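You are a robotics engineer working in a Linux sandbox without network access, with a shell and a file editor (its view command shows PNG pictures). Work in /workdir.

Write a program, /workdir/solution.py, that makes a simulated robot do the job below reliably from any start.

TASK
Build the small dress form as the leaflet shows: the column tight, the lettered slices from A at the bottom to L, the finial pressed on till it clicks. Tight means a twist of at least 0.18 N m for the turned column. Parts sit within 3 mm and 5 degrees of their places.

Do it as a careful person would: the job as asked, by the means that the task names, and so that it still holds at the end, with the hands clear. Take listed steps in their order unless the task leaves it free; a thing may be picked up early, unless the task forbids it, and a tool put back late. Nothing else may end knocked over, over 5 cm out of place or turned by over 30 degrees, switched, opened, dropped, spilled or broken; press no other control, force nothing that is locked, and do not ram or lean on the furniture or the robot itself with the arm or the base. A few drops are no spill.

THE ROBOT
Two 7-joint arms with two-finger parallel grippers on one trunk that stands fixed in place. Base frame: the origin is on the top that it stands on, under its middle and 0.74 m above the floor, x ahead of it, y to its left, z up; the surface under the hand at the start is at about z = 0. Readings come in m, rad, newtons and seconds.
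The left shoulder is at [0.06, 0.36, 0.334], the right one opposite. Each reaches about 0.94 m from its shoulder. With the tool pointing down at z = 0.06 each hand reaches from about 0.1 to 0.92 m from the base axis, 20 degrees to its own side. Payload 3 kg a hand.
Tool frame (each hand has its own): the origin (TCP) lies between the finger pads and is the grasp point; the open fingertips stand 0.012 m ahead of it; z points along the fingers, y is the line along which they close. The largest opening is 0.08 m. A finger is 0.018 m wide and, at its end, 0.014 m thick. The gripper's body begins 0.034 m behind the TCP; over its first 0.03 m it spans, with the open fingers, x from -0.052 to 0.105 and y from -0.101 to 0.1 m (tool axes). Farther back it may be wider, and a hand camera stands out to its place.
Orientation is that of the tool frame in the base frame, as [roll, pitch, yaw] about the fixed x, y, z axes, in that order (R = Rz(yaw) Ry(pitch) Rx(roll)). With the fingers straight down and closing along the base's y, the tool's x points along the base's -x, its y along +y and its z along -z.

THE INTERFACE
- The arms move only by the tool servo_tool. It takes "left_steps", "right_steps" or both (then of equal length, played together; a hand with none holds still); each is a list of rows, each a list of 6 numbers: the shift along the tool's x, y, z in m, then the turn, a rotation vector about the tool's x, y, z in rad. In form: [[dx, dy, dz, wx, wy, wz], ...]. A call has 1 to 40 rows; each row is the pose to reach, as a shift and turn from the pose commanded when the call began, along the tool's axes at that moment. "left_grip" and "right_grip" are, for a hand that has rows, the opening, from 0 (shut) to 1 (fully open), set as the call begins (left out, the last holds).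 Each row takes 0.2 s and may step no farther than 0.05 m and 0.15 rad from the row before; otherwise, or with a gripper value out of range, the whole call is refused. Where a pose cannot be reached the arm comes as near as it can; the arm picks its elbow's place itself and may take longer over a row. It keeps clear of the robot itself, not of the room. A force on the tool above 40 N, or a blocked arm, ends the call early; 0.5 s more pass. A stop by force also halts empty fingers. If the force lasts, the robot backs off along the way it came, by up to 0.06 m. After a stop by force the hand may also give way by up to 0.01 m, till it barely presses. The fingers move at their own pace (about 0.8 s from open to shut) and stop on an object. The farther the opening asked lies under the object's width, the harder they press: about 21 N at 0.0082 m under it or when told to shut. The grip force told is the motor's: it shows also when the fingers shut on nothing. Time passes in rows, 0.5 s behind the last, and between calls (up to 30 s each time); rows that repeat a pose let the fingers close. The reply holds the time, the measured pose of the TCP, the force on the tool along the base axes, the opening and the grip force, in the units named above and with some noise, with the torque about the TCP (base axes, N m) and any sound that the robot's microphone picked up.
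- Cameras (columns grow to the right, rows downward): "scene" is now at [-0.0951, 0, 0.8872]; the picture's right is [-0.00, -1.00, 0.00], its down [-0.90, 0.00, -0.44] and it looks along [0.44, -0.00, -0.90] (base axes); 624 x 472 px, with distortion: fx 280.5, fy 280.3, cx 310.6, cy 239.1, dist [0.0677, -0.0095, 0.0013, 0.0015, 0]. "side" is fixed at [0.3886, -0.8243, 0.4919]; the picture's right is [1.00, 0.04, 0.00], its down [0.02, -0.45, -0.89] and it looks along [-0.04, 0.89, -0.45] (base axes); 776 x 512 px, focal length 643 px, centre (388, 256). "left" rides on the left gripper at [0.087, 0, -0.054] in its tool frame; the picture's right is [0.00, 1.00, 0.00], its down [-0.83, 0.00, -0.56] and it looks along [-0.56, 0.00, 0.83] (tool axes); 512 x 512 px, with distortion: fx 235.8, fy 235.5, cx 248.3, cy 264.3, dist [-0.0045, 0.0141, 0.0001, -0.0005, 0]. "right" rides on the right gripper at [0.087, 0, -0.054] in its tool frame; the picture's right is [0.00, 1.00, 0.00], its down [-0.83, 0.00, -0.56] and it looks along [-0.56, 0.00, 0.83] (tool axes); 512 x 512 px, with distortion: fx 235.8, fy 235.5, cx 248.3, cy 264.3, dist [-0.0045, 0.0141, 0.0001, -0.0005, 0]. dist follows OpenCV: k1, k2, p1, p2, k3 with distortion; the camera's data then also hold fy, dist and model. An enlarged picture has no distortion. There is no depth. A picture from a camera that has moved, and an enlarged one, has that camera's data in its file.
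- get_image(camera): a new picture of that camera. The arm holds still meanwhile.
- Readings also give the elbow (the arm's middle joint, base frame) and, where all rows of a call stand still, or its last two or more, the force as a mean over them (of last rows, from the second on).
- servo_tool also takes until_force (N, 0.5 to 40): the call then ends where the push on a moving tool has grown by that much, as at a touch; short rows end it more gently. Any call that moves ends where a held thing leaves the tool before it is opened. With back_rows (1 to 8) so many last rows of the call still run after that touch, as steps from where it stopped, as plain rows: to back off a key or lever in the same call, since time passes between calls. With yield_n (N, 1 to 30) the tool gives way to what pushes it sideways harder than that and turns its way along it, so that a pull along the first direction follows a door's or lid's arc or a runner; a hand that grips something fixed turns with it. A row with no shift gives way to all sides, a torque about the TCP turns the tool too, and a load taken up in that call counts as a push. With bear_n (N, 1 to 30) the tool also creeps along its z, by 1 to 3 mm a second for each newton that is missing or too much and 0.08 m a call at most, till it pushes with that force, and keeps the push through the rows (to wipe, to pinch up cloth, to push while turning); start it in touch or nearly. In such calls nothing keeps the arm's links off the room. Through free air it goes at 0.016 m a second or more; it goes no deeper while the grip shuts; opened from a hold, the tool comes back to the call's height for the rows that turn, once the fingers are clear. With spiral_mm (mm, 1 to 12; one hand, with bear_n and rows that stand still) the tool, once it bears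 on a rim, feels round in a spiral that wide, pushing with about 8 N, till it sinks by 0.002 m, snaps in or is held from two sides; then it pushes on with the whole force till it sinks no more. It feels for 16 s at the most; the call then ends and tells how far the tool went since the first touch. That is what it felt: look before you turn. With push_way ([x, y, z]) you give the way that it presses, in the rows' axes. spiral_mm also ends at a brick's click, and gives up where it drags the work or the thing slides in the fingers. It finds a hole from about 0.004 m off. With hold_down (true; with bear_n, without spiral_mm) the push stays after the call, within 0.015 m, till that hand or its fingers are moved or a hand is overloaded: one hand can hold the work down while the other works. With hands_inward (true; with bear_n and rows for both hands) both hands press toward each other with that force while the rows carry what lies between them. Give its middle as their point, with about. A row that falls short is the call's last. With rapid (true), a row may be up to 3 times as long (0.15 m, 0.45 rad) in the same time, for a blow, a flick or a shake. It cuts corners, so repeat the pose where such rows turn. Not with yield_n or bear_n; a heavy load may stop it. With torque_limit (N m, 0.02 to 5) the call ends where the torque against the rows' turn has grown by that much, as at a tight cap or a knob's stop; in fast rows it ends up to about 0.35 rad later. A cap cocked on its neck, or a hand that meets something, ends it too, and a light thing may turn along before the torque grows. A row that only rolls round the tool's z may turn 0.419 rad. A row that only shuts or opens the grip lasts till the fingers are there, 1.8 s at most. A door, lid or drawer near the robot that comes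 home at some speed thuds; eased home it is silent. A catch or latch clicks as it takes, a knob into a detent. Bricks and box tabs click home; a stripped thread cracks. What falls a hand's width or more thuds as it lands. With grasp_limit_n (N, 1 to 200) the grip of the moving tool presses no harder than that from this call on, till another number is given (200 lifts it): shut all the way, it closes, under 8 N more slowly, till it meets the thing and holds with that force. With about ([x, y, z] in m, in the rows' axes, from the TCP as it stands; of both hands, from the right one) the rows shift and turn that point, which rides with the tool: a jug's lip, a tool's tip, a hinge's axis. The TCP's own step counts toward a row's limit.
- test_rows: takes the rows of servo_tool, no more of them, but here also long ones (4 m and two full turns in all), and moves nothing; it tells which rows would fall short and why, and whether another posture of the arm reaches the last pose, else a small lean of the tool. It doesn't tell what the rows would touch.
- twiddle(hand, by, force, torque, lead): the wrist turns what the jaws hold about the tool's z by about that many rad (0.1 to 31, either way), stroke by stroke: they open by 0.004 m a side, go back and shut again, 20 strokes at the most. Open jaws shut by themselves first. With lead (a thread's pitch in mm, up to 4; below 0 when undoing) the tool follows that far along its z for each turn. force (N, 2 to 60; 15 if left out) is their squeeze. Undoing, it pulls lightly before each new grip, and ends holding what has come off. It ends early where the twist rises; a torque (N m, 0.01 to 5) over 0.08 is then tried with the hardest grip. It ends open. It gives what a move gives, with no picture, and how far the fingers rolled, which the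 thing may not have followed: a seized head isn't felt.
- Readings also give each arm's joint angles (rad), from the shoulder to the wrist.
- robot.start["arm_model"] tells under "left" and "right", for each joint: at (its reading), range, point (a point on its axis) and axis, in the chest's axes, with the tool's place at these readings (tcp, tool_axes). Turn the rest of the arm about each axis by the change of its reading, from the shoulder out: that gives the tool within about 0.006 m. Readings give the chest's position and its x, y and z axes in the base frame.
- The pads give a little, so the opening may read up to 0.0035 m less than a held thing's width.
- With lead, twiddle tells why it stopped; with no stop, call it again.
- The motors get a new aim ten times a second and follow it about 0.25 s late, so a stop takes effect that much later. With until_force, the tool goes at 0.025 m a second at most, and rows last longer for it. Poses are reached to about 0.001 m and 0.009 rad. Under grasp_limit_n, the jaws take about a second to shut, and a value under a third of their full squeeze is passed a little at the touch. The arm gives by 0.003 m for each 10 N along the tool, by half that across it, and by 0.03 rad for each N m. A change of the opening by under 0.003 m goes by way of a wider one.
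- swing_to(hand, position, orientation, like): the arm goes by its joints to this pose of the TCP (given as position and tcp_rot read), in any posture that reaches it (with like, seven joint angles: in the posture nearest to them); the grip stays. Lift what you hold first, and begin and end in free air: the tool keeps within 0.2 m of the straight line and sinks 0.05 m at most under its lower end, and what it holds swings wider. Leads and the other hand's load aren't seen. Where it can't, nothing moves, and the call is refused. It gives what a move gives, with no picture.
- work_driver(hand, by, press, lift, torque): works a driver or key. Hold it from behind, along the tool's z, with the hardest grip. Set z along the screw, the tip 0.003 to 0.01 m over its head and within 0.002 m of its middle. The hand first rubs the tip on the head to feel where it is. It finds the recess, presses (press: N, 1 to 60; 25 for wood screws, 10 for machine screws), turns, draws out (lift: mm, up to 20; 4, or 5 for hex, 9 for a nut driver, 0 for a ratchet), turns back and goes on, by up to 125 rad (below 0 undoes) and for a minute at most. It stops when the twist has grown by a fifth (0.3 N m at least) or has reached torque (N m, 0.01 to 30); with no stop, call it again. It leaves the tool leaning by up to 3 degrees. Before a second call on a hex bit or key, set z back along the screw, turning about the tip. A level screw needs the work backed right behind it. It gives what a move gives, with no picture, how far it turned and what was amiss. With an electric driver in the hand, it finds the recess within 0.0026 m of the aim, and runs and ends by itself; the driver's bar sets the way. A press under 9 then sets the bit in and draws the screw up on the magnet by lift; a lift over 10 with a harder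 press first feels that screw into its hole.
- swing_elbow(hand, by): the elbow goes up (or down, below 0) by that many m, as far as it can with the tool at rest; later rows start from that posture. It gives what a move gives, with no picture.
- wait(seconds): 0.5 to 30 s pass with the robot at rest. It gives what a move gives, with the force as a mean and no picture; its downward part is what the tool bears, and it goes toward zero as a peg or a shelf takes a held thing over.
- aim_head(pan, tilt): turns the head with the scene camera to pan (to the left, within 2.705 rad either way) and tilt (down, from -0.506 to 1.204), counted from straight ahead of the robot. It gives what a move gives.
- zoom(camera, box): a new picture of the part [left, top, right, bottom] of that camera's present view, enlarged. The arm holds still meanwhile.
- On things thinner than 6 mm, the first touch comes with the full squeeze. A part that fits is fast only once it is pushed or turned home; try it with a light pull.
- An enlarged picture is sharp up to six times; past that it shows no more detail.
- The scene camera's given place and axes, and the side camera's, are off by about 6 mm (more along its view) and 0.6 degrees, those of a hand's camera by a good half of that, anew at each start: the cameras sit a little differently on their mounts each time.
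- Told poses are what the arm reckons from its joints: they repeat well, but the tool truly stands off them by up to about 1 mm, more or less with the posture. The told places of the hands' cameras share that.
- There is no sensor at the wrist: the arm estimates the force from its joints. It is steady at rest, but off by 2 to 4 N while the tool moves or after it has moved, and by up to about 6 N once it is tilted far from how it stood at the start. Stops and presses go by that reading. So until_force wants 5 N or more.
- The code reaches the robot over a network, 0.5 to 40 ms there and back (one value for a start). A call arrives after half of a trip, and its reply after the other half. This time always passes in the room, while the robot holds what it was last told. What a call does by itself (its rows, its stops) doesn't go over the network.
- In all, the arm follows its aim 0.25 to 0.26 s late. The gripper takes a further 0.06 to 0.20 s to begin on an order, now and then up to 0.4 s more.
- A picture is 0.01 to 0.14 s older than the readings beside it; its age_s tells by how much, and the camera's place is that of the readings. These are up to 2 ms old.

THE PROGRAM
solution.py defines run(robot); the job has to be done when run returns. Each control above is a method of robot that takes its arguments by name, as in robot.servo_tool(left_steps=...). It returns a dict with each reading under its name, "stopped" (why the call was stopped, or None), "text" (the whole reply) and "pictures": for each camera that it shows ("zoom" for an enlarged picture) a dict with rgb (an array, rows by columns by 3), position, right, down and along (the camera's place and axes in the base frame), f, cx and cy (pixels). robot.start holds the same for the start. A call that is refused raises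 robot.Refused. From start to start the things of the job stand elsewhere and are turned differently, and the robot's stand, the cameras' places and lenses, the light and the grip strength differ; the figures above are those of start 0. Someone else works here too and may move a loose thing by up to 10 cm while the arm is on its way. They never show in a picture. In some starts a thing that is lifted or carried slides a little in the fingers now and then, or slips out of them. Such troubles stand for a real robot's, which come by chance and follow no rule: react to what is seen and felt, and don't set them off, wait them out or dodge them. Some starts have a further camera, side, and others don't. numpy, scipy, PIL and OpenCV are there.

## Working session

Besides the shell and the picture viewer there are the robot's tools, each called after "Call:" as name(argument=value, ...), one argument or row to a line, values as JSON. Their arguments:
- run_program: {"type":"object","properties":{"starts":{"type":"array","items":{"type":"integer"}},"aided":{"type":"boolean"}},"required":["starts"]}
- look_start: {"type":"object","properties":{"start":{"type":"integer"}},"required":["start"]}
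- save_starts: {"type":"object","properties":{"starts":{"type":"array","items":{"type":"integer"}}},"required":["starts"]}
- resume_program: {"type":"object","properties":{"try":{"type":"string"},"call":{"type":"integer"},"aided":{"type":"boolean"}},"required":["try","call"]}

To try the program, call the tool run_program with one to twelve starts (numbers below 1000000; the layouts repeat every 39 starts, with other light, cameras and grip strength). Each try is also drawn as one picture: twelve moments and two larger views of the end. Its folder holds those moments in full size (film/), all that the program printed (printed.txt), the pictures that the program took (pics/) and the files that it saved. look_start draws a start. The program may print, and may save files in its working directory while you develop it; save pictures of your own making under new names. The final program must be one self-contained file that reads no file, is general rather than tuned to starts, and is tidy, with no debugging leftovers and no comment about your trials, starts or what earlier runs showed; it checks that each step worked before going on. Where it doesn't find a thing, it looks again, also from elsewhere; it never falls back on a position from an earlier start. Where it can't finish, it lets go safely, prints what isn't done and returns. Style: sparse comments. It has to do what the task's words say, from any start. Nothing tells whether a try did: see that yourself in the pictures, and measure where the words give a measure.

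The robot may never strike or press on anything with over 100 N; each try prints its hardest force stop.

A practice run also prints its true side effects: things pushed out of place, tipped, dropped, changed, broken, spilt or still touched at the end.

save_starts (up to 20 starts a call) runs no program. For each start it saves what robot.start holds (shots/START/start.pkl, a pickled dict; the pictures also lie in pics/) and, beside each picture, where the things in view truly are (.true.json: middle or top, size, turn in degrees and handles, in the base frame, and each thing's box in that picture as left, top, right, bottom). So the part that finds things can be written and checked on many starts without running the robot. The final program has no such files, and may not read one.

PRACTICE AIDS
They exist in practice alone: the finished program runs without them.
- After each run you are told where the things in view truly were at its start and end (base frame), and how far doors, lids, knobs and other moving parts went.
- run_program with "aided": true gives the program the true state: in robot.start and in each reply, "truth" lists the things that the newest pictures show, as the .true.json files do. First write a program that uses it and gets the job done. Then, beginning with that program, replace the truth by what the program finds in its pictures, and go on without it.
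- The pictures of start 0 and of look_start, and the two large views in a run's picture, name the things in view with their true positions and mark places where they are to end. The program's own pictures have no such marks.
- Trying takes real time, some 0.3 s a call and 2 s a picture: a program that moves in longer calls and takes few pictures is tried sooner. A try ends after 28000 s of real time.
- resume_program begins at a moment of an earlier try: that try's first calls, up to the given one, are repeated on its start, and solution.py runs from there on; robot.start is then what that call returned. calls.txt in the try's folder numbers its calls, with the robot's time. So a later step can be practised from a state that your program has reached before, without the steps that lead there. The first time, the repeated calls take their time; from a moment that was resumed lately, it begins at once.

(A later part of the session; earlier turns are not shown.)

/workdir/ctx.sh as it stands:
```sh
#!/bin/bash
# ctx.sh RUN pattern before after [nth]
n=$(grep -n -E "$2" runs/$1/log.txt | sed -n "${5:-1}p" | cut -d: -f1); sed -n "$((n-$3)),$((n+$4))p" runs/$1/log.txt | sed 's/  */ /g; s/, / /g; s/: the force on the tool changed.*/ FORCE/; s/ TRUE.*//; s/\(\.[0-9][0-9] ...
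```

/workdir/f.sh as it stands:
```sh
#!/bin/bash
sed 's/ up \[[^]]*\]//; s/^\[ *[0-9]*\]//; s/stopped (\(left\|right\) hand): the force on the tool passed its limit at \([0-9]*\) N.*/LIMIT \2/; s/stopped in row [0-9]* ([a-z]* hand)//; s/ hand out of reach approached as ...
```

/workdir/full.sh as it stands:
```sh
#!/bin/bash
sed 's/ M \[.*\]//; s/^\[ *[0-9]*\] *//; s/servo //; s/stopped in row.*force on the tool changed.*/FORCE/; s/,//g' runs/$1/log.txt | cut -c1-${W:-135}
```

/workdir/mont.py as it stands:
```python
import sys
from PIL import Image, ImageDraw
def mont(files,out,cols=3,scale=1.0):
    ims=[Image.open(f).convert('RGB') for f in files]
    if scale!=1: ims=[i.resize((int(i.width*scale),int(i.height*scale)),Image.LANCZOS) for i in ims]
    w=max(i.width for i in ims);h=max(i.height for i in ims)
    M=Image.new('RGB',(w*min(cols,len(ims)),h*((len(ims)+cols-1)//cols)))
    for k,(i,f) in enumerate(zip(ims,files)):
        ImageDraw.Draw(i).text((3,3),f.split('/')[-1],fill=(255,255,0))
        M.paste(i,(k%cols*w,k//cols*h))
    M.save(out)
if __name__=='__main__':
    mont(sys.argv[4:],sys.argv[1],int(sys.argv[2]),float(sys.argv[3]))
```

```bash
cd /workdir && grep -n -E "stopped|fell short|short" runs/031_start115/log.txt | grep -v "changed by as much\|torque grew" | sed 's/ M \[[^]]*\]//' | cut -c1-330; W=230 ./ctx.sh 031_start115 "TROUBLE.*fell short" 14 22
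```

```text
64:[  111]   61.1 l swing [181.3, 528.4, 66.3] yaw 0.02 gap 0.0 F [2.8, 0.1, 1.0] stopped (left hand): the held thing left the tool; the commanded pose is now the measured one
151:[  277]   161.7 r servo [273.8, 238.7, 328.9] yaw 1.17 gap 41.7 F [0.9, 3.5, -1.1] right hand out of reach, approached as far as the arm can: row 8 (row 8: the arm would meet the other arm; short by 0.017 m and 0.0 rad)
153:[  279]   162.6 r servo [273.8, 238.7, 328.9] yaw 1.17 gap 41.7 F [0.5, 3.0, -1.1] right hand out of reach, approached as far as the arm can: row 1 (row 1: the arm would meet the other arm; short by 0.032 m and 0.017 rad)
154:[  280]   163.6 r servo [273.8, 238.7, 329.0] yaw 1.17 gap 41.7 F [0.5, 2.9, -0.9] right hand out of reach, approached as far as the arm can: row 1 (row 1: the arm would meet the other arm; short by 0.04 m and 0.0 rad)
243:[  422]   254.2 l servo [343.5, 429.5, 83.1] yaw 1.65 gap 25.3 F [-2.4, 1.4, 2.8] stopped in row 1 (left hand): the force on the tool passed its limit at 40 N (the readings are from after the stop); the commanded pose is now the measured one
487:[  825]   487.8 l servo [181.4, 273.3, 50.6] yaw -1.37 gap 80.0 F [0.6, 0.1, 6.6] left hand out of reach, approached as far as the arm can: row 1 (row 1: the arm would meet the robot's body; short by 0.012 m and 0.0 rad)
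488:[  825] TROUBLE NoWay the left hand fell short
496:[  834]   494.9 l servo [181.2, 274.0, 52.1] yaw -1.37 gap 80.0 F [2.0, -0.7, 5.5] left hand out of reach, approached as far as the arm can: row 1 (row 1: the arm would meet the robot's body; short by 0.013 m and 0.0 rad)
497:[  834] TROUBLE NoWay the left hand fell short
 475.0 l [342.4 431.6 199.7] yaw -2.75 gap 41.4 F [-0.7 0.1 0.8] M [-0.18 -0.47 -0.09 2.89 -0.01 0.92 -2.99]
 476.7 l [342.8 431.9 190.3] yaw -2.75 gap 41.4 F [0.8 -0.7 2.8] M [-0.17 -0.44 -0.09 2.89 -0.01 0.88 -2.99]  FORCE
 LEFT G 0.7 of 6.7 rise 0.7 [-0.7 -0.1 0.7 -0.1 0.1 -1.5]
 477.7 l [341.7 431.8 190.0] yaw -2.75 gap 57.4 F [1.4 -0.7 1.9] M [-0.17 -0.45 -0.09 2.90 -0.01 0.88 -2.99]
 478.6 l [341.8 431.7 222.0] yaw -2.75 gap 57.4 F [0.3 -1.1 0.4] M [-0.17 -0.53 -0.09 2.86 -0.02 1.00 -2.98]
 measure 78 G 0.61 [343.2 430.1 173.9] yaw -157.8 moved [0.3 -0.2 -0.6 1.0 -0.1 -1.3] 
 STEP H t 478.6
 PLAN H left 3.3 grip 2.7 lean 0.85 use 2 [343.6 430.0 186.1] yaw -157.7
 480.6 l [341.8 431.7 221.7] yaw -2.75 gap 80.0 F [0.6 -1.5 0.5] M [-0.17 -0.53 -0.09 2.86 -0.02 1.00 -2.98]
 481.4 l [341.3 431.7 262.6] yaw -2.75 gap 80.0 F [0.5 0.1 1.9] M [-0.17 -0.62 -0.09 2.81 -0.02 1.14 -2.97]
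 486.0 l swing [193.3 263.4 93.8] yaw -1.38 gap 80.0 F [1.3 -0.7 5.9] M [0.82 -0.02 0.12 2.94 -0.37 1.05 -0.10]
 486.9 l [180.5 273.2 53.5] yaw -1.37 gap 80.0 F [0.8 0.7 6.6] M [0.92 0.14 0.00 2.95 -0.43 0.89 -0.02]
 measure 79 H 0.78 [180.5 277.7 0.4] yaw -169.2 moved [-0.6 -1.6 0.9 1.2 -2.0 -2.6] 
 487.8 l [181.4 273.3 50.6] yaw -1.37 gap 80.0 F [0.6 0.1 6.6] M [0.92 0.15 0.00 2.94 -0.44 0.88 -0.01] left (row 1: the arm would meet the robot's body; short by 0.01 m and 0.0 rad)
 TROUBLE NoWay the left hand fell short
 489.5 l [252.6 223.1 271.3] yaw -1.38 gap 80.0 F [-0.1 -0.8 6.7] M [0.92 -0.39 0.00 2.67 -0.33 1.64 -0.34]
 STEP H t 489.5
 PLAN H left 5.3 grip 2.7 lean 0.85 use 2 [343.6 430.0 186.1] yaw -157.7
 491.3 l [252.7 223.0 270.9] yaw -1.38 gap 80.0 F [0.0 -0.7 6.9] M [0.92 -0.38 0.00 2.66 -0.33 1.64 -0.33]
 refused [181.0 274.7 54.1] yaw 100.8 [ 1.04 0.14 -0.1 2.95 -0.42 0.89 -0.04] [0.05 0.05 0.05 0.05 0.05 0.05]
 494.1 l [181.1 273.3 54.3] yaw -1.38 gap 80.0 F [2.2 -0.2 5.6] M [0.89 0.13 0.03 2.95 -0.44 0.90 -0.01]
 measure 80 H 0.76 [180.3 277.7 0.6] yaw -169.2 moved [0.1 0.0 0.2 1.8 0.3 0.1] 
 494.9 l [181.2 274.0 52.1] yaw -1.37 gap 80.0 F [2.0 -0.7 5.5] M [0.89 0.14 0.03 2.94 -0.44 0.89 -0.01] left (row 1: the arm would meet the robot's body; short by 0.01 m and 0.0 rad)
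 TROUBLE NoWay the left hand fell short
 497.1 l [361.1 146.4 271.6] yaw -1.37 gap 80.0 F [0.9 -0.2 5.3] M [0.81 -0.00 0.02 2.26 -0.39 1.64 -0.40]
 STEP H t 497.1
 PLAN H right 6.1 grip 0.5 lean 0.0 use 0 [207.1 213.0 0.6] yaw -169.2
 499.9 r [459.8 -360.3 404.0] yaw 0.00 gap 79.6 F [1.3 2.6 -2.3] M [0.00 -0.49 -0.00 2.38 -0.00 1.25 0.00]
 502.1 l swing [459.9 360.5 404.2] yaw -0.00 gap 80.0 F [-0.8 0.4 1.4] M [-0.00 -0.49 0.0 2.38 0.00 1.25 -0.00]
 505.2 r swing [184.8 232.7 73.9] yaw 2.93 gap 79.6 F [1.3 3.1 -0.2] M [1.38 0.56 -0.01 1.99 0.01 0.58 -1.57]
 506.0 r [171.2 232.2 54.6] yaw 2.94 gap 79.6 F [-1.8 2.3 1.0] M [1.39 0.59 -0.00 2.00 0.00 0.54 -1.55]
 measure 81 H 0.75 [180.3 276.9 0.1] yaw -169.5 moved [0.2 0.7 -0.5 -0.8 0.2 -4.8] 
 506.9 r [171.1 233.1 37.9] yaw 2.93 gap 79.6 F [0.5 2.1 -0.4] M [1.39 0.63 -0.00 1.99 0.00 0.51 -1.54]
 507.6 r [171.0 232.7 37.8] yaw 2.93 gap 79.6 F [0.7 2.0 -0.1] M [1.39 0.63 -0.00 1.99 0.00 0.51 -1.54]
 510.0 r [170.5 232.3 25.0] yaw 2.93 gap 79.6 F [0.4 2.1 0.0] M [1.38 0.66 -0.00 1.98 -0.00 0.49 -1.54]  FORCE
 missing H
 510.8 r [170.5 232.0 24.8] yaw 2.93 gap 79.6 F [0.7 1.8 3.8] M [1.38 0.66 0.0 1.98 -0.00 0.48 -1.54]
```

```bash
cd /workdir && W=150 ./full.sh 031_start80 | grep -E "calibrated|PLAN|TROUBLE|measure [0-9]+ foot" | head -14; echo; W=150 ./full.sh 031_start86 | grep -E "PLAN|TROUBLE|measure|STEP" | sed -n '/STEP D/,/STEP E/p' | cut -c1-125 | head -50
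```

```text
calibrated left G [ 2.32 -2.99 -2.16 -0.02  0.57  1.37] 0.00016063415920855288
calibrated right J [0. 0. 0. 0. 0. 0.] inf
calibrated right F [ 3.11 -3.96  9.45 -1.47  5.18  0.98] 0.0002924341040489404
PLAN D left 0.1 grip 0 lean 0.0 use 1 [285.0 -42.1 0.0] yaw 180.0 up [0.0 0.0 1.0]
PLAN collar right 0.0 grip 0 lean 0.0 use 2 [362.1 132.9 21.2] yaw -22.5 up [0.0 0.0 1.0]
measure 7 foot 0.02 [360.6 133.4 1.3] yaw 0.0 up [-0.0 0.0 1.0] moved [-1.5 0.5 1.7 -0.0 -0.3 -0.0] 
TROUBLE Unseen foot is not seen where it was put
measure 8 foot 0.48 [362.6 183.0 -0.1] yaw 0.0 up [-0.001 -0.0 1.0] moved [0.6 50.1 0.4 0.1 -1.1 0.0] 
PLAN collar right 0.3 grip 0 lean 0.0 use 2 [362.6 183.0 21.2] yaw -67.5 up [0.0 0.0 1.0]
measure 12 foot 0.7 [362.6 181.6 0.5] yaw 0.0 up [-0.001 0.001 1.0] moved [0.0 -1.4 0.9 -1.3 -1.1 -0.0] 
measure 14 foot 0.7 [362.8 181.5 0.5] yaw 0.0 up [-0.001 0.001 1.0] moved [0.1 -0.2 1.0 -1.4 -0.8 -0.0] 
PLAN column right 0.0 grip 0 lean 0.0 use 2 [362.8 181.5 31.2] yaw -45.0 up [0.0 0.0 1.0]
measure 19 foot 0.78 [363.0 181.4 0.6] yaw 0.0 up [-0.003 0.004 1.0] moved [0.2 -0.1 1.0 -3.6 -2.7 -0.0] 
PLAN hip left 5.6 grip 3.4 lean 0.2 use 1 [345.0 67.2 0.0] yaw -135.0 up [0.0 0.0 1.0]

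STEP D t 352.2
STEP D t 397.6
PLAN J left 5.3 grip 5 lean 0.0 use 1 [165.0 -139.7 0.0] yaw 180.0 up [0.0 0.0 1.0]
measure 52 J 0.55 [350.5 -269.1 0.2] yaw 81.6 up [-0.003 -0.002 1.0] moved [1.7 -0.3 0.4 -1.1 -3.8 -1.2] 
measure 53 J 0.46 [350.7 -269.2 0.5] yaw 81.6 up [-0.002 -0.002 1.0] moved [-0.1 -0.2 0.2 -1.3 -2.0 -1.4] 
measure 54 J 0.56 [166.1 -140.1 44.9] yaw -179.6 up [-0.002 -0.01 1.0] moved [-0.5 0.2 0.3 -11.8 3.2 10.1] 
STEP D t 427.6
PLAN finial right 1.3 grip 0 lean 0.0 use 1 [210.0 -34.7 0.0] yaw 45.0 up [0.0 0.0 1.0]
measure 55 finial 0.8 [474.7 -283.7 -0.4] yaw 0.0 up [-0.001 0.001 1.0] moved [0.5 -2.0 -0.3 -0.5 0.0 0.0] 
measure 56 finial 0.78 [475.0 -283.5 -0.3] yaw 0.0 up [-0.0 -0.001 1.0] moved [0.3 0.1 0.1 0.7 -0.2 0.0] 
measure 57 finial 0.8 [211.0 -34.7 45.0] yaw 45.1 up [0.001 -0.007 1.0] moved [0.8 -0.6 -0.5 3.2 -1.8 0.0] 
STEP D t 457.1
PLAN L right 0.7 grip 0 lean 0.0 use 1 [360.0 -424.7 0.0] yaw -90.0 up [0.0 0.0 1.0]
measure 58 L 0.72 [490.9 -223.0 0.4] yaw 36.2 up [-0.0 0.0 1.0] moved [-0.0 1.6 0.5 2.8 0.1 -6.8] 
measure 59 L 0.67 [490.9 -223.2 0.7] yaw 36.2 up [-0.0 -0.001 1.0] moved [-0.0 -0.2 0.2 0.4 -0.7 0.4] 
measure 60 L 0.63 [360.0 -424.5 44.7] yaw -89.7 up [0.003 0.002 1.0] moved [-0.0 -0.0 -0.1 -1.3 -0.1 0.9] 
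STEP D t 480.9
PLAN F right 0.1 grip 0 lean 0.0 use 1 [525.0 -379.7 0.0] yaw -90.0 up [0.0 0.0 1.0]
measure 61 F 0.67 [491.6 -356.5 0.0] yaw -77.2 up [0.002 0.0 1.0] moved [-2.2 -0.3 0.1 -1.2 1.9 -2.7] 
measure 62 F 0.6 [491.5 -356.2 0.1] yaw -77.2 up [0.003 0.001 1.0] moved [-0.4 0.0 0.1 -2.7 -0.2 -0.5] 
measure 63 F 0.59 [525.5 -379.3 45.6] yaw -90.0 up [-0.0 -0.004 1.0] moved [0.0 -0.0 0.2 -2.9 1.2 0.5] 
STEP D t 497.4
TROUBLE NoWay no hand can get at D
STEP D t 499.9
measure 64 D 0.85 [420.0 -246.2 -1.0] yaw 153.9 up [-0.002 -0.001 1.0] moved [1.8 -0.0 -1.0 -2.2 -1.4 2686.7] 
STEP D t 502.5
PLAN D left 0.0 grip 0 lean 0.0 use 2 [373.1 -54.6 135.0] yaw 135.7 up [0.0 0.0 1.0]
measure 65 D 0.66 [420.4 -245.8 0.4] yaw 154.0 up [-0.003 -0.002 1.0] moved [-0.3 -0.6 0.3 -3.0 2.0 1.4] 
measure 66 D 0.67 [420.6 -246.1 0.4] yaw 154.0 up [-0.001 -0.003 1.0] moved [-0.3 0.1 0.0 -2.8 -0.4 0.5] 
measure 67 C 0.78 [372.4 -54.3 122.1] yaw 135.5 up [-0.003 0.001 1.0] moved [0.8 0.3 0.1 -1.4 3.4 -4.0] 
measure 68 D 0.65 [333.2 -15.6 180.1] yaw 135.7 up [-0.0 -0.002 1.0] moved [0.7 0.3 0.3 -1.0 2.7 -0.4] 
measure 69 D 0.63 [372.1 -54.1 135.2] yaw 135.3 up [-0.003 -0.001 1.0] moved [0.3 0.0 -0.6 -2.8 1.6 -3.2] 
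STEP E t 530.5
```

```bash
cd /workdir && W=170 ./full.sh 031_start86 | grep -E "PLAN|TROUBLE|measure|STEP|held" | sed -n '/STEP C/,/PLAN J/p' | cut -c1-135 | tail -22; sed -n '146,157p;228,252p' runs/031_start115/log.txt | sed 's/ M \[[^]]*\]//; s/, / /g' | cut -c9-170; grep -h calibrated runs/03[01]*/log.txt | cut -c20-100 | awk '{print}' | head -52 | cut -c1-70;  python3 mont.py tmp/m.png 4 0.6 runs/031_start86/m04[7-9]* runs/031_start86/m05[01]* runs/031_start86/m064* runs/031_start80/m00[78]*
```

```text
STEP C t 323.5
PLAN C right 5.5 grip 3.4 lean 0.93 use 2 [372.1 -54.9 122.0] yaw 135.2 up [0.0 0.0 1.0]
measure 47 C 0.68 [122.1 220.0 0.5] yaw -10.0 up [-0.0 0.004 1.0] moved [-0.3 0.5 1.0 -1.1 1.0 4.1] 
measure 48 C 0.74 [122.0 220.3 0.6] yaw -10.0 up [0.0 0.002 1.0] moved [-0.1 0.2 0.1 -2.0 -0.1 1.3] 
measure 49 B 0.69 [373.1 -54.6 108.8] yaw 135.7 up [0.004 -0.001 1.0] moved [-0.5 -0.9 -0.2 1.6 -3.7 8.4] 
measure 50 C 0.81 [297.3 19.5 166.9] yaw 135.0 up [0.002 -0.0 1.0] moved [0.7 -0.1 -0.2 -1.1 -1.3 -6.6] 
measure 51 C 0.84 [372.5 -54.4 122.4] yaw 135.6 up [-0.002 0.0 1.0] moved [0.6 0.3 -0.1 -0.9 1.4 -2.7] 
STEP D t 352.2
STEP D t 397.6
PLAN J left 5.3 grip 5 lean 0.0 use 1 [165.0 -139.7 0.0] yaw 180.0 up [0.0 0.0 1.0]
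  155.5 r servo [341.9 429.7 87.6] yaw 1.17 gap 41.7 F [2.3 3.4 1.2]
  156.4 r servo [342.2 429.5 125.0] yaw 1.17 gap 41.7 F [1.4 1.9 0.6]
   measure 18 column 0.64 [342.5 430.4 36.6] yaw -90.0 up [0.002 0.004 1.0] moved [-0.3 -0.3 -0.2 -2.0 -3.9 -0.0] 
STEP column t 156.4
  157.9 l servo [447.1 173.1 404.6] yaw -0.45 gap 41.5 F [0.1 0.9 0.2]
  161.7 r servo [273.8 238.7 328.9] yaw 1.17 gap 41.7 F [0.9 3.5 -1.1] right hand out of reach approached as far as the arm can: row 8 (row 8: the arm would meet 
   refused [251.7 -55.3 404.2] yaw -124.9 up [0.211 0.295 -0.932] [ 1.01 -0.87  0.01  2.74 -0.02  0.9   0.06] [0.002 0.005 0.021 0.05  0.05  0.05 ]
  162.6 r servo [273.8 238.7 328.9] yaw 1.17 gap 41.7 F [0.5 3.0 -1.1] right hand out of reach approached as far as the arm can: row 1 (row 1: the arm would meet 
  163.6 r servo [273.8 238.7 329.0] yaw 1.17 gap 41.7 F [0.5 2.9 -0.9] right hand out of reach approached as far as the arm can: row 1 (row 1: the arm would meet 
  166.0 r swing [221.8 -38.6 404.3] yaw 1.06 gap 41.7 F [1.4 0.9 0.3]
  168.5 r swing [460.0 -360.1 404.0] yaw -0.00 gap 41.7 F [0.8 2.8 -0.4]
  171.2 l swing [362.2 434.9 144.2] yaw 1.65 gap 41.5 F [-1.3 0.6 2.4]
  240.5 l servo [343.0 430.6 80.5] yaw -0.35 gap 25.6 F [-9.3 -0.9 21.0]
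  241.9 l servo [342.8 430.6 80.4] yaw -0.35 gap 41.5 F [0.6 0.7 0.9]
   stroke 2.0 of 2.0 proud 2.5 
  243.6 l servo [343.0 430.4 78.1] yaw 1.67 gap 41.5 F [1.5 0.1 1.6]
   measure 28 column 0.52 [343.2 430.3 33.1] yaw -90.0 up [-0.001 0.003 1.0] moved [-0.3 0.3 -0.5 1.5 -3.4 0.0] 
  244.4 l servo [343.2 429.6 82.9] yaw 1.66 gap 41.5 F [-0.9 -0.1 0.6]
  245.4 l servo [343.0 429.6 82.9] yaw 1.66 gap 25.6 F [-1.2 0.1 0.7]
  246.3 l servo [343.1 429.7 82.0] yaw 1.66 gap 25.6 F [-14.0 -2.7 23.0]
  248.1 l servo [343.2 430.2 80.7] yaw -0.35 gap 25.6 F [-11.0 -0.7 21.2]
  249.4 l servo [343.0 430.3 80.7] yaw -0.35 gap 41.7 F [-0.4 -0.7 0.7]
   stroke 2.0 of 2.0 proud 2.1 
  251.2 l servo [343.4 430.1 78.1] yaw 1.67 gap 41.7 F [-1.1 0.6 0.4]
   measure 29 column 0.57 [343.2 430.1 32.8] yaw -90.0 up [-0.001 0.002 1.0] moved [0.2 0.0 -0.3 1.0 -2.1 0.0] 
  252.1 l servo [343.0 430.3 83.2] yaw 1.65 gap 41.7 F [-0.7 0.4 0.9]
  253.2 l servo [343.3 429.3 83.3] yaw 1.65 gap 25.3 F [-1.2 -2.6 1.2]
  254.2 l servo [343.5 429.5 83.1] yaw 1.65 gap 25.3 F [-2.4 1.4 2.8] stopped in row 1 (left hand): the force on the tool passed its limit at 40 N (the readings a
  255.9 l servo [342.8 430.2 82.4] yaw -0.36 gap 25.3 F [-4.1 2.6 3.0]
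  258.3 l servo [342.7 430.2 82.4] yaw -0.36 gap 41.4 F [1.6 -0.1 0.9]
   stroke 2.01 of 2.0 proud 1.7 
  260.2 l servo [343.0 429.9 82.0] yaw 1.66 gap 41.4 F [-0.8 1.0 -0.5]
   measure 30 column 0.56 [343.3 429.7 32.1] yaw -90.0 up [-0.001 0.006 1.0] moved [0.3 0.1 -0.8 0.9 -5.9 0.0] 
  261.0 l servo [344.0 429.6 82.2] yaw 1.66 gap 41.4 F [-1.8 1.0 -0.2]
  262.1 l servo [343.6 429.5 82.1] yaw 1.66 gap 25.6 F [-3.5 0.8 0.4]
  262.9 l servo [343.7 429.6 81.4] yaw 1.66 gap 25.6 F [-16.8 -3.2 30.4]
  266.2 l servo [344.2 429.6 79.5] yaw -0.34 gap 25.6 F [-6.1 -2.0 19.1]
left I [-3.36 -0.78  0.98 -1.45  0.78  3.64] 0.0001294560623897324
right D [-1.79 -0.67 -1.1   0.11  0.93 -0.82] 0.00020325152177697527
left I [ 0.3   2.47  5.6  -4.03 -0.08 -0.85] 0.00011758968383259106
right D [ 1.82  0.58  1.57 -0.85  3.75 -1.6 ] 0.00022614674197937682
left I [ 0.39  1.07 -6.41  0.13 -1.6  -1.97] 0.0001283688347250706
right D [ 1.02  0.41  3.81 -2.45 -3.62 -3.28] 0.00015599218903844544
left A [-0.35  3.99  3.53  5.78 -3.41  2.58] 0.00015959698634209887
right L [ 1.3   2.81  4.61 -7.05 -2.24 -2.63] 0.00012550131955894574
left A [-0.55 -0.82  1.97  4.15  1.18 -5.46] 0.0001944966384967577
right D [-1.48  3.87 -2.4   4.17  0.64 -4.01] 0.00017106781617937613
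left E [ 0.15  0.94  7.57  2.93  9.21 -0.11] 0.00013970715335663252
right D [ 0.85 -2.96  2.11 -3.2  -3.3  -1.95] 0.0002012961241639665
left I [-3.83 -1.54  3.66  0.01 -2.68  0.36] 0.00012310389726350766
right D [ 0.57 -1.57  3.41  1.43  0.87  1.31] 0.0002442189671317076
left I [ 0.09 -0.3  -7.49 -3.14 -9.55 -1.1 ] 0.00015951621280366372
right L [2.31 1.63 3.11 1.91 1.84 1.1 ] 0.00016262541053843702
left A [ 1.36  2.78  1.81  0.7  -0.88  1.71] 0.00018224337283730875
right D [-3.48 -0.49  4.06 -0.03  2.76 -1.09] 0.00019304547433329658
left I [ 1.93 -2.08  1.62 -0.84 -3.93  0.39] 0.00029912984323764413
right D [-3.84  2.29 -5.56 -5.87 -6.22  3.32] 0.00014316376260448108
left A [-2.38 -2.26  5.78 -4.   -1.94 -1.  ] 0.00020727362669798317
right D [ 1.02 -0.99  2.54 -1.41  3.74 -2.01] 0.00018854072093340453
left A [ 0.71 -2.4  -3.09  4.42  3.06 -0.71] 0.00021967987953564044
right D [-0.84  5.79 -1.76 -2.48 -1.96  0.78] 0.00011599277658362623
left D [ 1.55  0.75  2.45  2.83 -1.57 -2.3 ] 0.00017206767170623103
right B [ 0.1   0.32 -5.38 -4.64 -2.71 -1.31] 0.00020863845413309943
left A [-0.66  3.93  3.38  5.45 -2.01  1.45] 0.0001486835453250492
right L [ 1.32  2.81  4.67 -7.82 -2.19 -1.53] 0.0001033320150286053
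left I [ 1.28 -1.87  1.03  0.09 -0.92 -0.43] 0.00012592053167135463
right D [-3.98  2.01 -5.24 -6.95 -5.58  6.12] 0.00017749015976515885
left K [0. 0. 0. 0. 0. 0.] inf
left I [-1.13 -1.84 -3.09 -0.81  0.07 -1.65] 0.00012652891804180189
right D [ 2.68 -0.8  -2.54 -1.17 -1.22 -0.71] 0.00016636740116169547
left D [-0.17  1.29  1.36 -1.28  5.79  1.35] 0.00014369998563425863
right J [ 1.95  1.53 -2.61 -5.5  -3.73 -1.16] 0.00018443973308585694
left G [ 2.32 -2.99 -2.16 -0.02  0.57  1.37] 0.00016063415920855288
right J [0. 0. 0. 0. 0. 0.] inf
right F [ 3.11 -3.96  9.45 -1.47  5.18  0.98] 0.0002924341040489404
left G [ 0.01  0.33 -0.81 -2.23  3.97 -2.64] 0.00012702988771954356
right F [ 2.26 -2.7  -1.72 -3.21 -0.11  0.2 ] 0.00019995399701700758
left D [-1.7  -3.5   4.25 -3.95 -5.53 -2.83] 0.00011647351609717131
right J [ 0.75  0.15 -5.56 -2.2   0.87 -5.43] 0.00019408035507090615
left I [0. 0. 0. 0. 0. 0.] inf
left A [ 3.28 -0.6  -1.91 -1.55  4.03  3.34] 0.00016617600505936902
right D [-3.05  2.51 -4.1   4.8   6.38  0.64] 0.00014815300741991949
left J [ 1.62 -1.89 -1.27 -1.18 -4.58  1.81] 0.00018233149668947355
right J [-2.4  -1.42 -7.94  0.   -3.8  -0.51] 0.0001392679123453598
left A [-0.07  0.35  2.62  0.66 -1.25 -0.7 ] 0.00019654914278855154
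right D [ 0.18  0.76 -2.57 -3.8  -1.43 -2.31] 0.00018196740430584686
left I [ 0.55  0.32  6.14 -2.31 -0.3   4.12] 0.00019187259106817237
right D [-2.62 -2.88  2.6  -2.74  2.14 -3.08] 0.00023726134492008862
```

View /workdir/tmp/m.png

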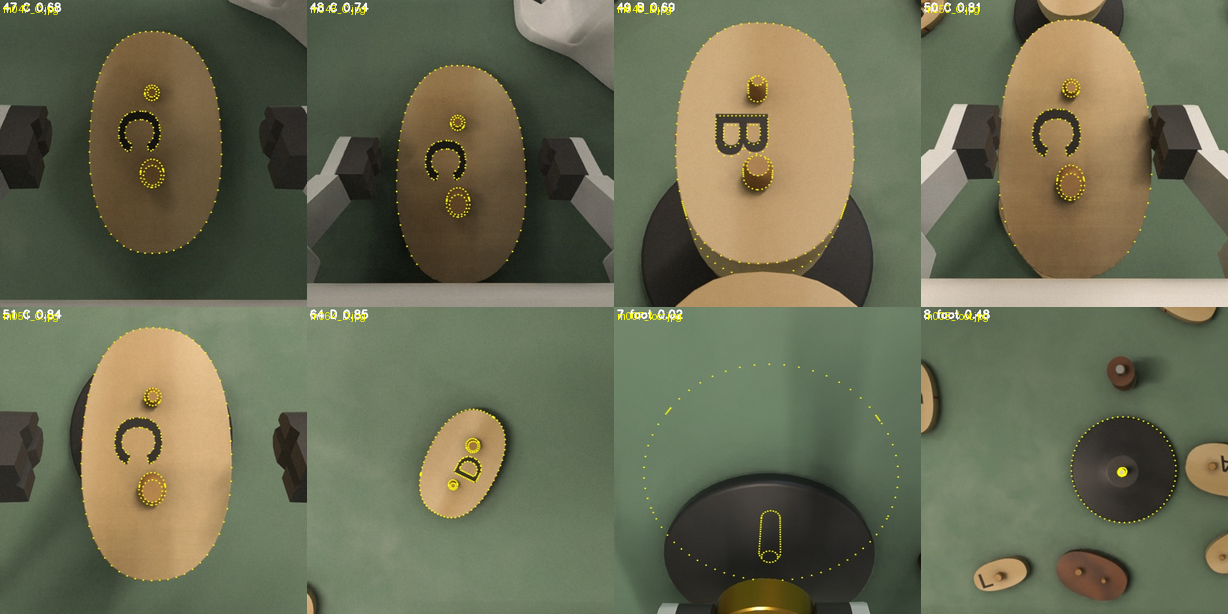

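```bash
cd /workdir && wc -l src/*.py && cat build.sh && cat src/j_track.py
```

```text
   116 src/a_head.py
   105 src/b_shape.py
    58 src/c_parts.py
   251 src/d_view.py
   302 src/e_arm.py
   198 src/f_room.py
   104 src/g_grips.py
   211 src/h_survey.py
   178 src/i_plan.py
   186 src/j_track.py
   308 src/k_build.py
  2017 total
#!/bin/bash
# usage: ./build.sh [extra files...]   (dev build);  ./build.sh final
if [ "$1" = final ]; then
  cat src/*.py | grep -v '# DEV$' > solution.py
else
  cat src/*.py exp/dev.py "$@" > solution.py
fi
python3 -m pyflakes solution.py 2>/dev/null; python3 -c "import ast;ast.parse(open('solution.py').read())"; wc -l solution.py
# ---------------------------------------------------------------- keeping track

ON_TOWER = (0.005, 0.005, 0.002, 0.006, 0.006, 0.1)
IN_HAND = (0.002, 0.0006, 0.001, 0.01, 0.015, 0.05)
SLIPPED = (0.004, 0.0006, 0.003, 0.01, 0.08, 0.05)
ANYHOW = (0.02, 0.02, 0.008, 0.2, 0.2, 0.3)


def attitudes(name):
    """Turns in which a fallen part may come to rest: flat, leaning on something, toppled, on edge."""
    if SHAPES[name].round:
        kinds = (([(0, 0)], [0]), ([(0, 0.3)], AROUND[::3]), ([(0, np.pi / 2)], AROUND))
    else:
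        kinds = [(tilts, AROUND) for tilts in ([(0, 0)], [(0.3, 0), (-0.3, 0), (0, 0.25), (0, -0.25)],
                                               [(2.9, 0), (-2.9, 0)], [(np.pi / 2, 0), (-np.pi / 2, 0)])]
    return [[spin(yaw) @ pose(turn=(x, y, 0)) for x, y in tilts for yaw in yaws] for tilts, yaws in kinds]


class Tracker(Planner):
    """Measures the parts closely, and finds again what has moved or fallen."""

    def __init__(self, robot):
        super().__init__(robot)
        self.tower_in_doubt = False

    def screen(self, arm, names):
        """Tells which points the hand and the named parts of the tower hide."""
        parts = [(SHAPES[n], inv(self.built[n])) for n in names]
        return lambda points, eye: np.any([arm.hides(points, eye)]
                                          + [s.hides(apply(T, points), apply(T, eye)) for s, T in parts], 0)

    def measure(self, arm, name, guesses, slack, span=0.008, hidden=None, frame=None):
        """A part's pose in a close picture, and how well the picture agrees with it."""
        view = arm.look(np.concatenate([frame_of(name, T, span + 0.004) for T in guesses]))
        found = search(view, SHAPES[name], guesses, span, slack, frame, hidden or arm.hides)
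        log("   measure", keep(view, name, found[0], f"{found[1]:.2f}", hidden or arm.hides), name, round(found[1], 2), show(found[0]), "moved", six(inv(guesses[0]) @ found[0]), truth_of(name, found[0]))  # DEV
        return found

    def note(self, name, T):
        """Records where a loose part lies; a toppled round one is turned so that its x axis points down."""
        T = shift(z=max(-SHAPES[name].footing(T)[2] - 0.5 * MM, 0)) @ T
        if tilt_of(T) < 0.05:
            T = level(T)
        elif SHAPES[name].round and toppled(T):
            T = T @ spin(np.arctan2(-T[2, 1], -T[2, 0]))
        self.loose[name] = T
        self.missing.pop(name, None)

    def take_stock(self, view):
        """Parts in whose place the view shows the bare table count as missing."""
        table = is_table(hues(view, {})).astype(np.float32)
        for name, T in list(self.loose.items()):
            uv = view.project(apply(T, SHAPES[name].body.rings().mean(0) * (0.55, 0.55, 1)))
            if view.shows(uv).all() and sample(table, uv[None]).mean() > 0.25:
                self.lose(name, T[:3, 3])

    def look_around(self, place):
        """Looks at a place from low down on several sides, to learn how high the things around it are."""
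        for heading in AROUND[::2]:
            poses = [tool_pose(place + apply(spin(heading), (-back, 0, z)), heading, lean)
                     for lean, z, back in grid((-0.55, -0.25), (0.14, 0.2), (0.2, 0.26, 0.14))]
            costs = [self.efforts(arm, poses, OPEN, self.relief()) + 0.1 * np.arange(len(poses)) + 2 * norm(arm.shoulder - place)
                     for arm in self.ready_arms]
            if np.isfinite(np.min(costs)):
                which, k = np.unravel_index(np.argmin(costs), np.shape(costs))
                arm = self.ready_arms[which]
                with contextlib.suppress(NoWay):
                    self.travel(arm, poses[k])
                    arm.set_opening(OPEN)
                    self.sights.append((arm.look(), {}))
        self.ground = Relief.from_views(self.sights, self.arms)
        dump("around", dict(views=[(v.rgb, v.f, v.centre, v.T) for v, _ in self.sights], loose=self.loose, heights=self.ground.heights))  # DEV

    def locate(self, arm, name):
        before = self.loose[name]
        T, agreement = self.measure(arm, name, [before], ON_TABLE if lies_flat(before) else ANYHOW, 0.012)
        if agreement < SURE and not lies_flat(before):
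            T, agreement = max((T, agreement), self.make_out(arm, name, SHAPES[name].footing(before)), key=lambda found: found[1])
        if agreement < LIKELY:
            raise Lost(name, before[:3, 3])
        self.note(name, T)
        distance, angle = apart(before, self.loose[name])
        if distance > 0.012 or angle > 0.25 or abs(tilt_of(before) - tilt_of(self.loose[name])) > 0.08:
            raise Trouble(f"{name} lies otherwise than thought")
        return self.loose[name]

    def gauge_hold(self, arm):
        """Measures how the part sits in the fingers."""
        name, hidden = arm.hold.name, functools.partial(arm.hides, with_load=False)
        slid = [pose((0, 0, z), (0, turn, 0)) for z, turn in grid((0, 0.004, -0.004, 0.009), (0, 0.15, -0.15, 0.3, -0.3))]
        found = self.measure(arm, name, [arm.now @ arm.hold.part], IN_HAND, 0.006, hidden, arm.now)
        if found[1] < SURE or apart(found[0], arm.now @ arm.hold.part)[0] > 1.5 * MM:
            other = self.measure(arm, name, [arm.now @ change @ arm.hold.part for change in slid], SLIPPED, 0.01, hidden, arm.now)
            found = other if other[1] > found[1] + 0.03 else found
        if found[1] < LIKELY:
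            raise Unseen(f"{name} cannot be made out in the fingers")
        arm.hold = arm.hold._replace(part=inv(arm.now) @ found[0])

    def gauge_tower(self, arm, name, proud=0.0):
        """Measures where the tower stands by one of its parts; gives how far that part is above its seat."""
        above = [n for n in self.built if self.built[n][2, 3] > self.built[name][2, 3] + MM]
        T, agreement = self.measure(arm, name, [self.built[name] @ shift(z=proud)], ON_TOWER, hidden=self.screen(arm, above))
        if agreement < LIKELY:
            self.tower_in_doubt = True
            raise Unseen(f"{name} is not seen where it was put")
        self.move_tower(name, T)
        return T[2, 3] - self.built[name][2, 3]

    def move_tower(self, name, T):
        change = level(T) @ inv(self.built[name])
        change[2, 3] = 0
        foot = self.built["foot"]
        self.built = {n: change @ part for n, part in self.built.items()}
        # A small change higher up is the play of the joints.
        if "hip" in self.built and norm((T - foot)[:2, 3]) < 0.005:
            self.built["foot"] = foot

    def find_tower(self):
        """Finds the top of the tower again; parts that are no longer on it count as missing."""
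        for name in reversed(list(self.built)):
            T, shape = self.built[name], SHAPES[name]
            steps = (0, -0.04, 0.04, -0.08, 0.08) if shape.round else (0,)
            guesses = [shift(x, y) @ T @ spin(yaw) for x, y, yaw in grid(steps, steps, (0,) if shape.round else AROUND)]
            for side in (0.08, -0.08, 0.2):
                arm = self.overlook(T[0, 3] + 0.04, T[1, 3] + side)
                found, agreement = self.measure(arm, name, guesses, ROUGH, 0.022)
                if agreement > (SURE + LIKELY) / 2:
                    self.move_tower(name, found)
                    self.tower_in_doubt = False
                    self.checked.clear()
                    return
            if name == "foot":
                raise Trouble("the foot is not found")
            self.lose(name, self.built.pop(name)[:3, 3])

    def find(self, name):
        """Looks for a missing part, from ever farther around where it was last."""
        near, shape = self.missing[name], SHAPES[name]
        top = max(self.built, key=lambda n: self.built[n][2, 3])
        best = (None, LIKELY)
        for count, (x, side) in enumerate(((0.42, 0), (0.42, 0.2), (0.42, -0.2), (0.54, 0.1), (0.54, -0.1),
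                                           (0.34, 0), (0.42, 0.5), (0.42, -0.5), (0.42, 0.9), (0.42, -0.9))):
            with contextlib.suppress(NoWay):
                arm = self.overlook(x, near[1] + side)
                view = arm.look()
                self.take_stock(view)
                known = {n: T for n, T in {**self.loose, **self.built}.items() if n != "foot"}
                places = [np.r_[middle, 0] for colour, _, middle, _ in patches(view, known, self.built["foot"])
                          if alike(colour, shape.colour) and self.ground.at(middle) < (0.015 if count < 3 else 0.1)]
                places = sorted(places, key=lambda place: norm(place - near))[:3]
                if norm((near - self.built[top][:3, 3])[:2]) < 0.1:
                    places.append(apply(self.built[top], (0, 0, (SHAPES[top].seat + SHAPES[top].height) / 2)))
                for place in places:
                    found = self.make_out(arm, name, place)
                    if found[1] > best[1] and all(apart(found[0], T)[0] > 0.007 for T in known.values()):
                        best = found
                    if best[1] > SURE:
                        break
            if best[1] > SURE or best[0] is not None and count >= 2:
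                self.note(name, best[0])
                if lies_flat(best[0]) and self.ground.at(best[0][:3, 3]) > 0:
                    # It has been taken for one of the other things on the table.
                    self.sights = [(sight, {**parts, name: best[0]}) for sight, parts in self.sights]
                    self.ground = Relief.from_views(self.sights, self.arms)
                return self.checked.discard(name)
        raise Trouble(f"{name} is not found")

    def make_out(self, arm, name, place):
        """Fits a part near a place, in the plainest attitude that will do."""
        hidden = self.screen(arm, [n for n in self.built if n != "foot"])
        best = (None, 0.0)
        for count, turns in enumerate(attitudes(name)):
            guesses = [SHAPES[name].resting(place, turn) for turn in turns]
            found = self.measure(arm, name, guesses, ANYHOW if count else ROUGH, 0.024, hidden)
            floating = SHAPES[name].footing(found[0])[2] > place[2] + 0.04
            if not count or found[1] > best[1] + 0.04 * count and not floating:
                best = found
            if not count and best[1] > SURE + 0.1:
                break
        # A part that seems sunk into the table or the foot is nearer to the camera.
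        T, agreement = best
        floor = np.interp(norm((T - self.built["foot"])[:2, 3]), *SHAPES["foot"].body.profile[::-1].T)
        sunk = max(floor - T[2, 3], -SHAPES[name].footing(T)[2], 0)
        return pose(sunk * unit(apply(arm.now, CAMERA_PLACE) - T[:3, 3])) @ T, agreement
```

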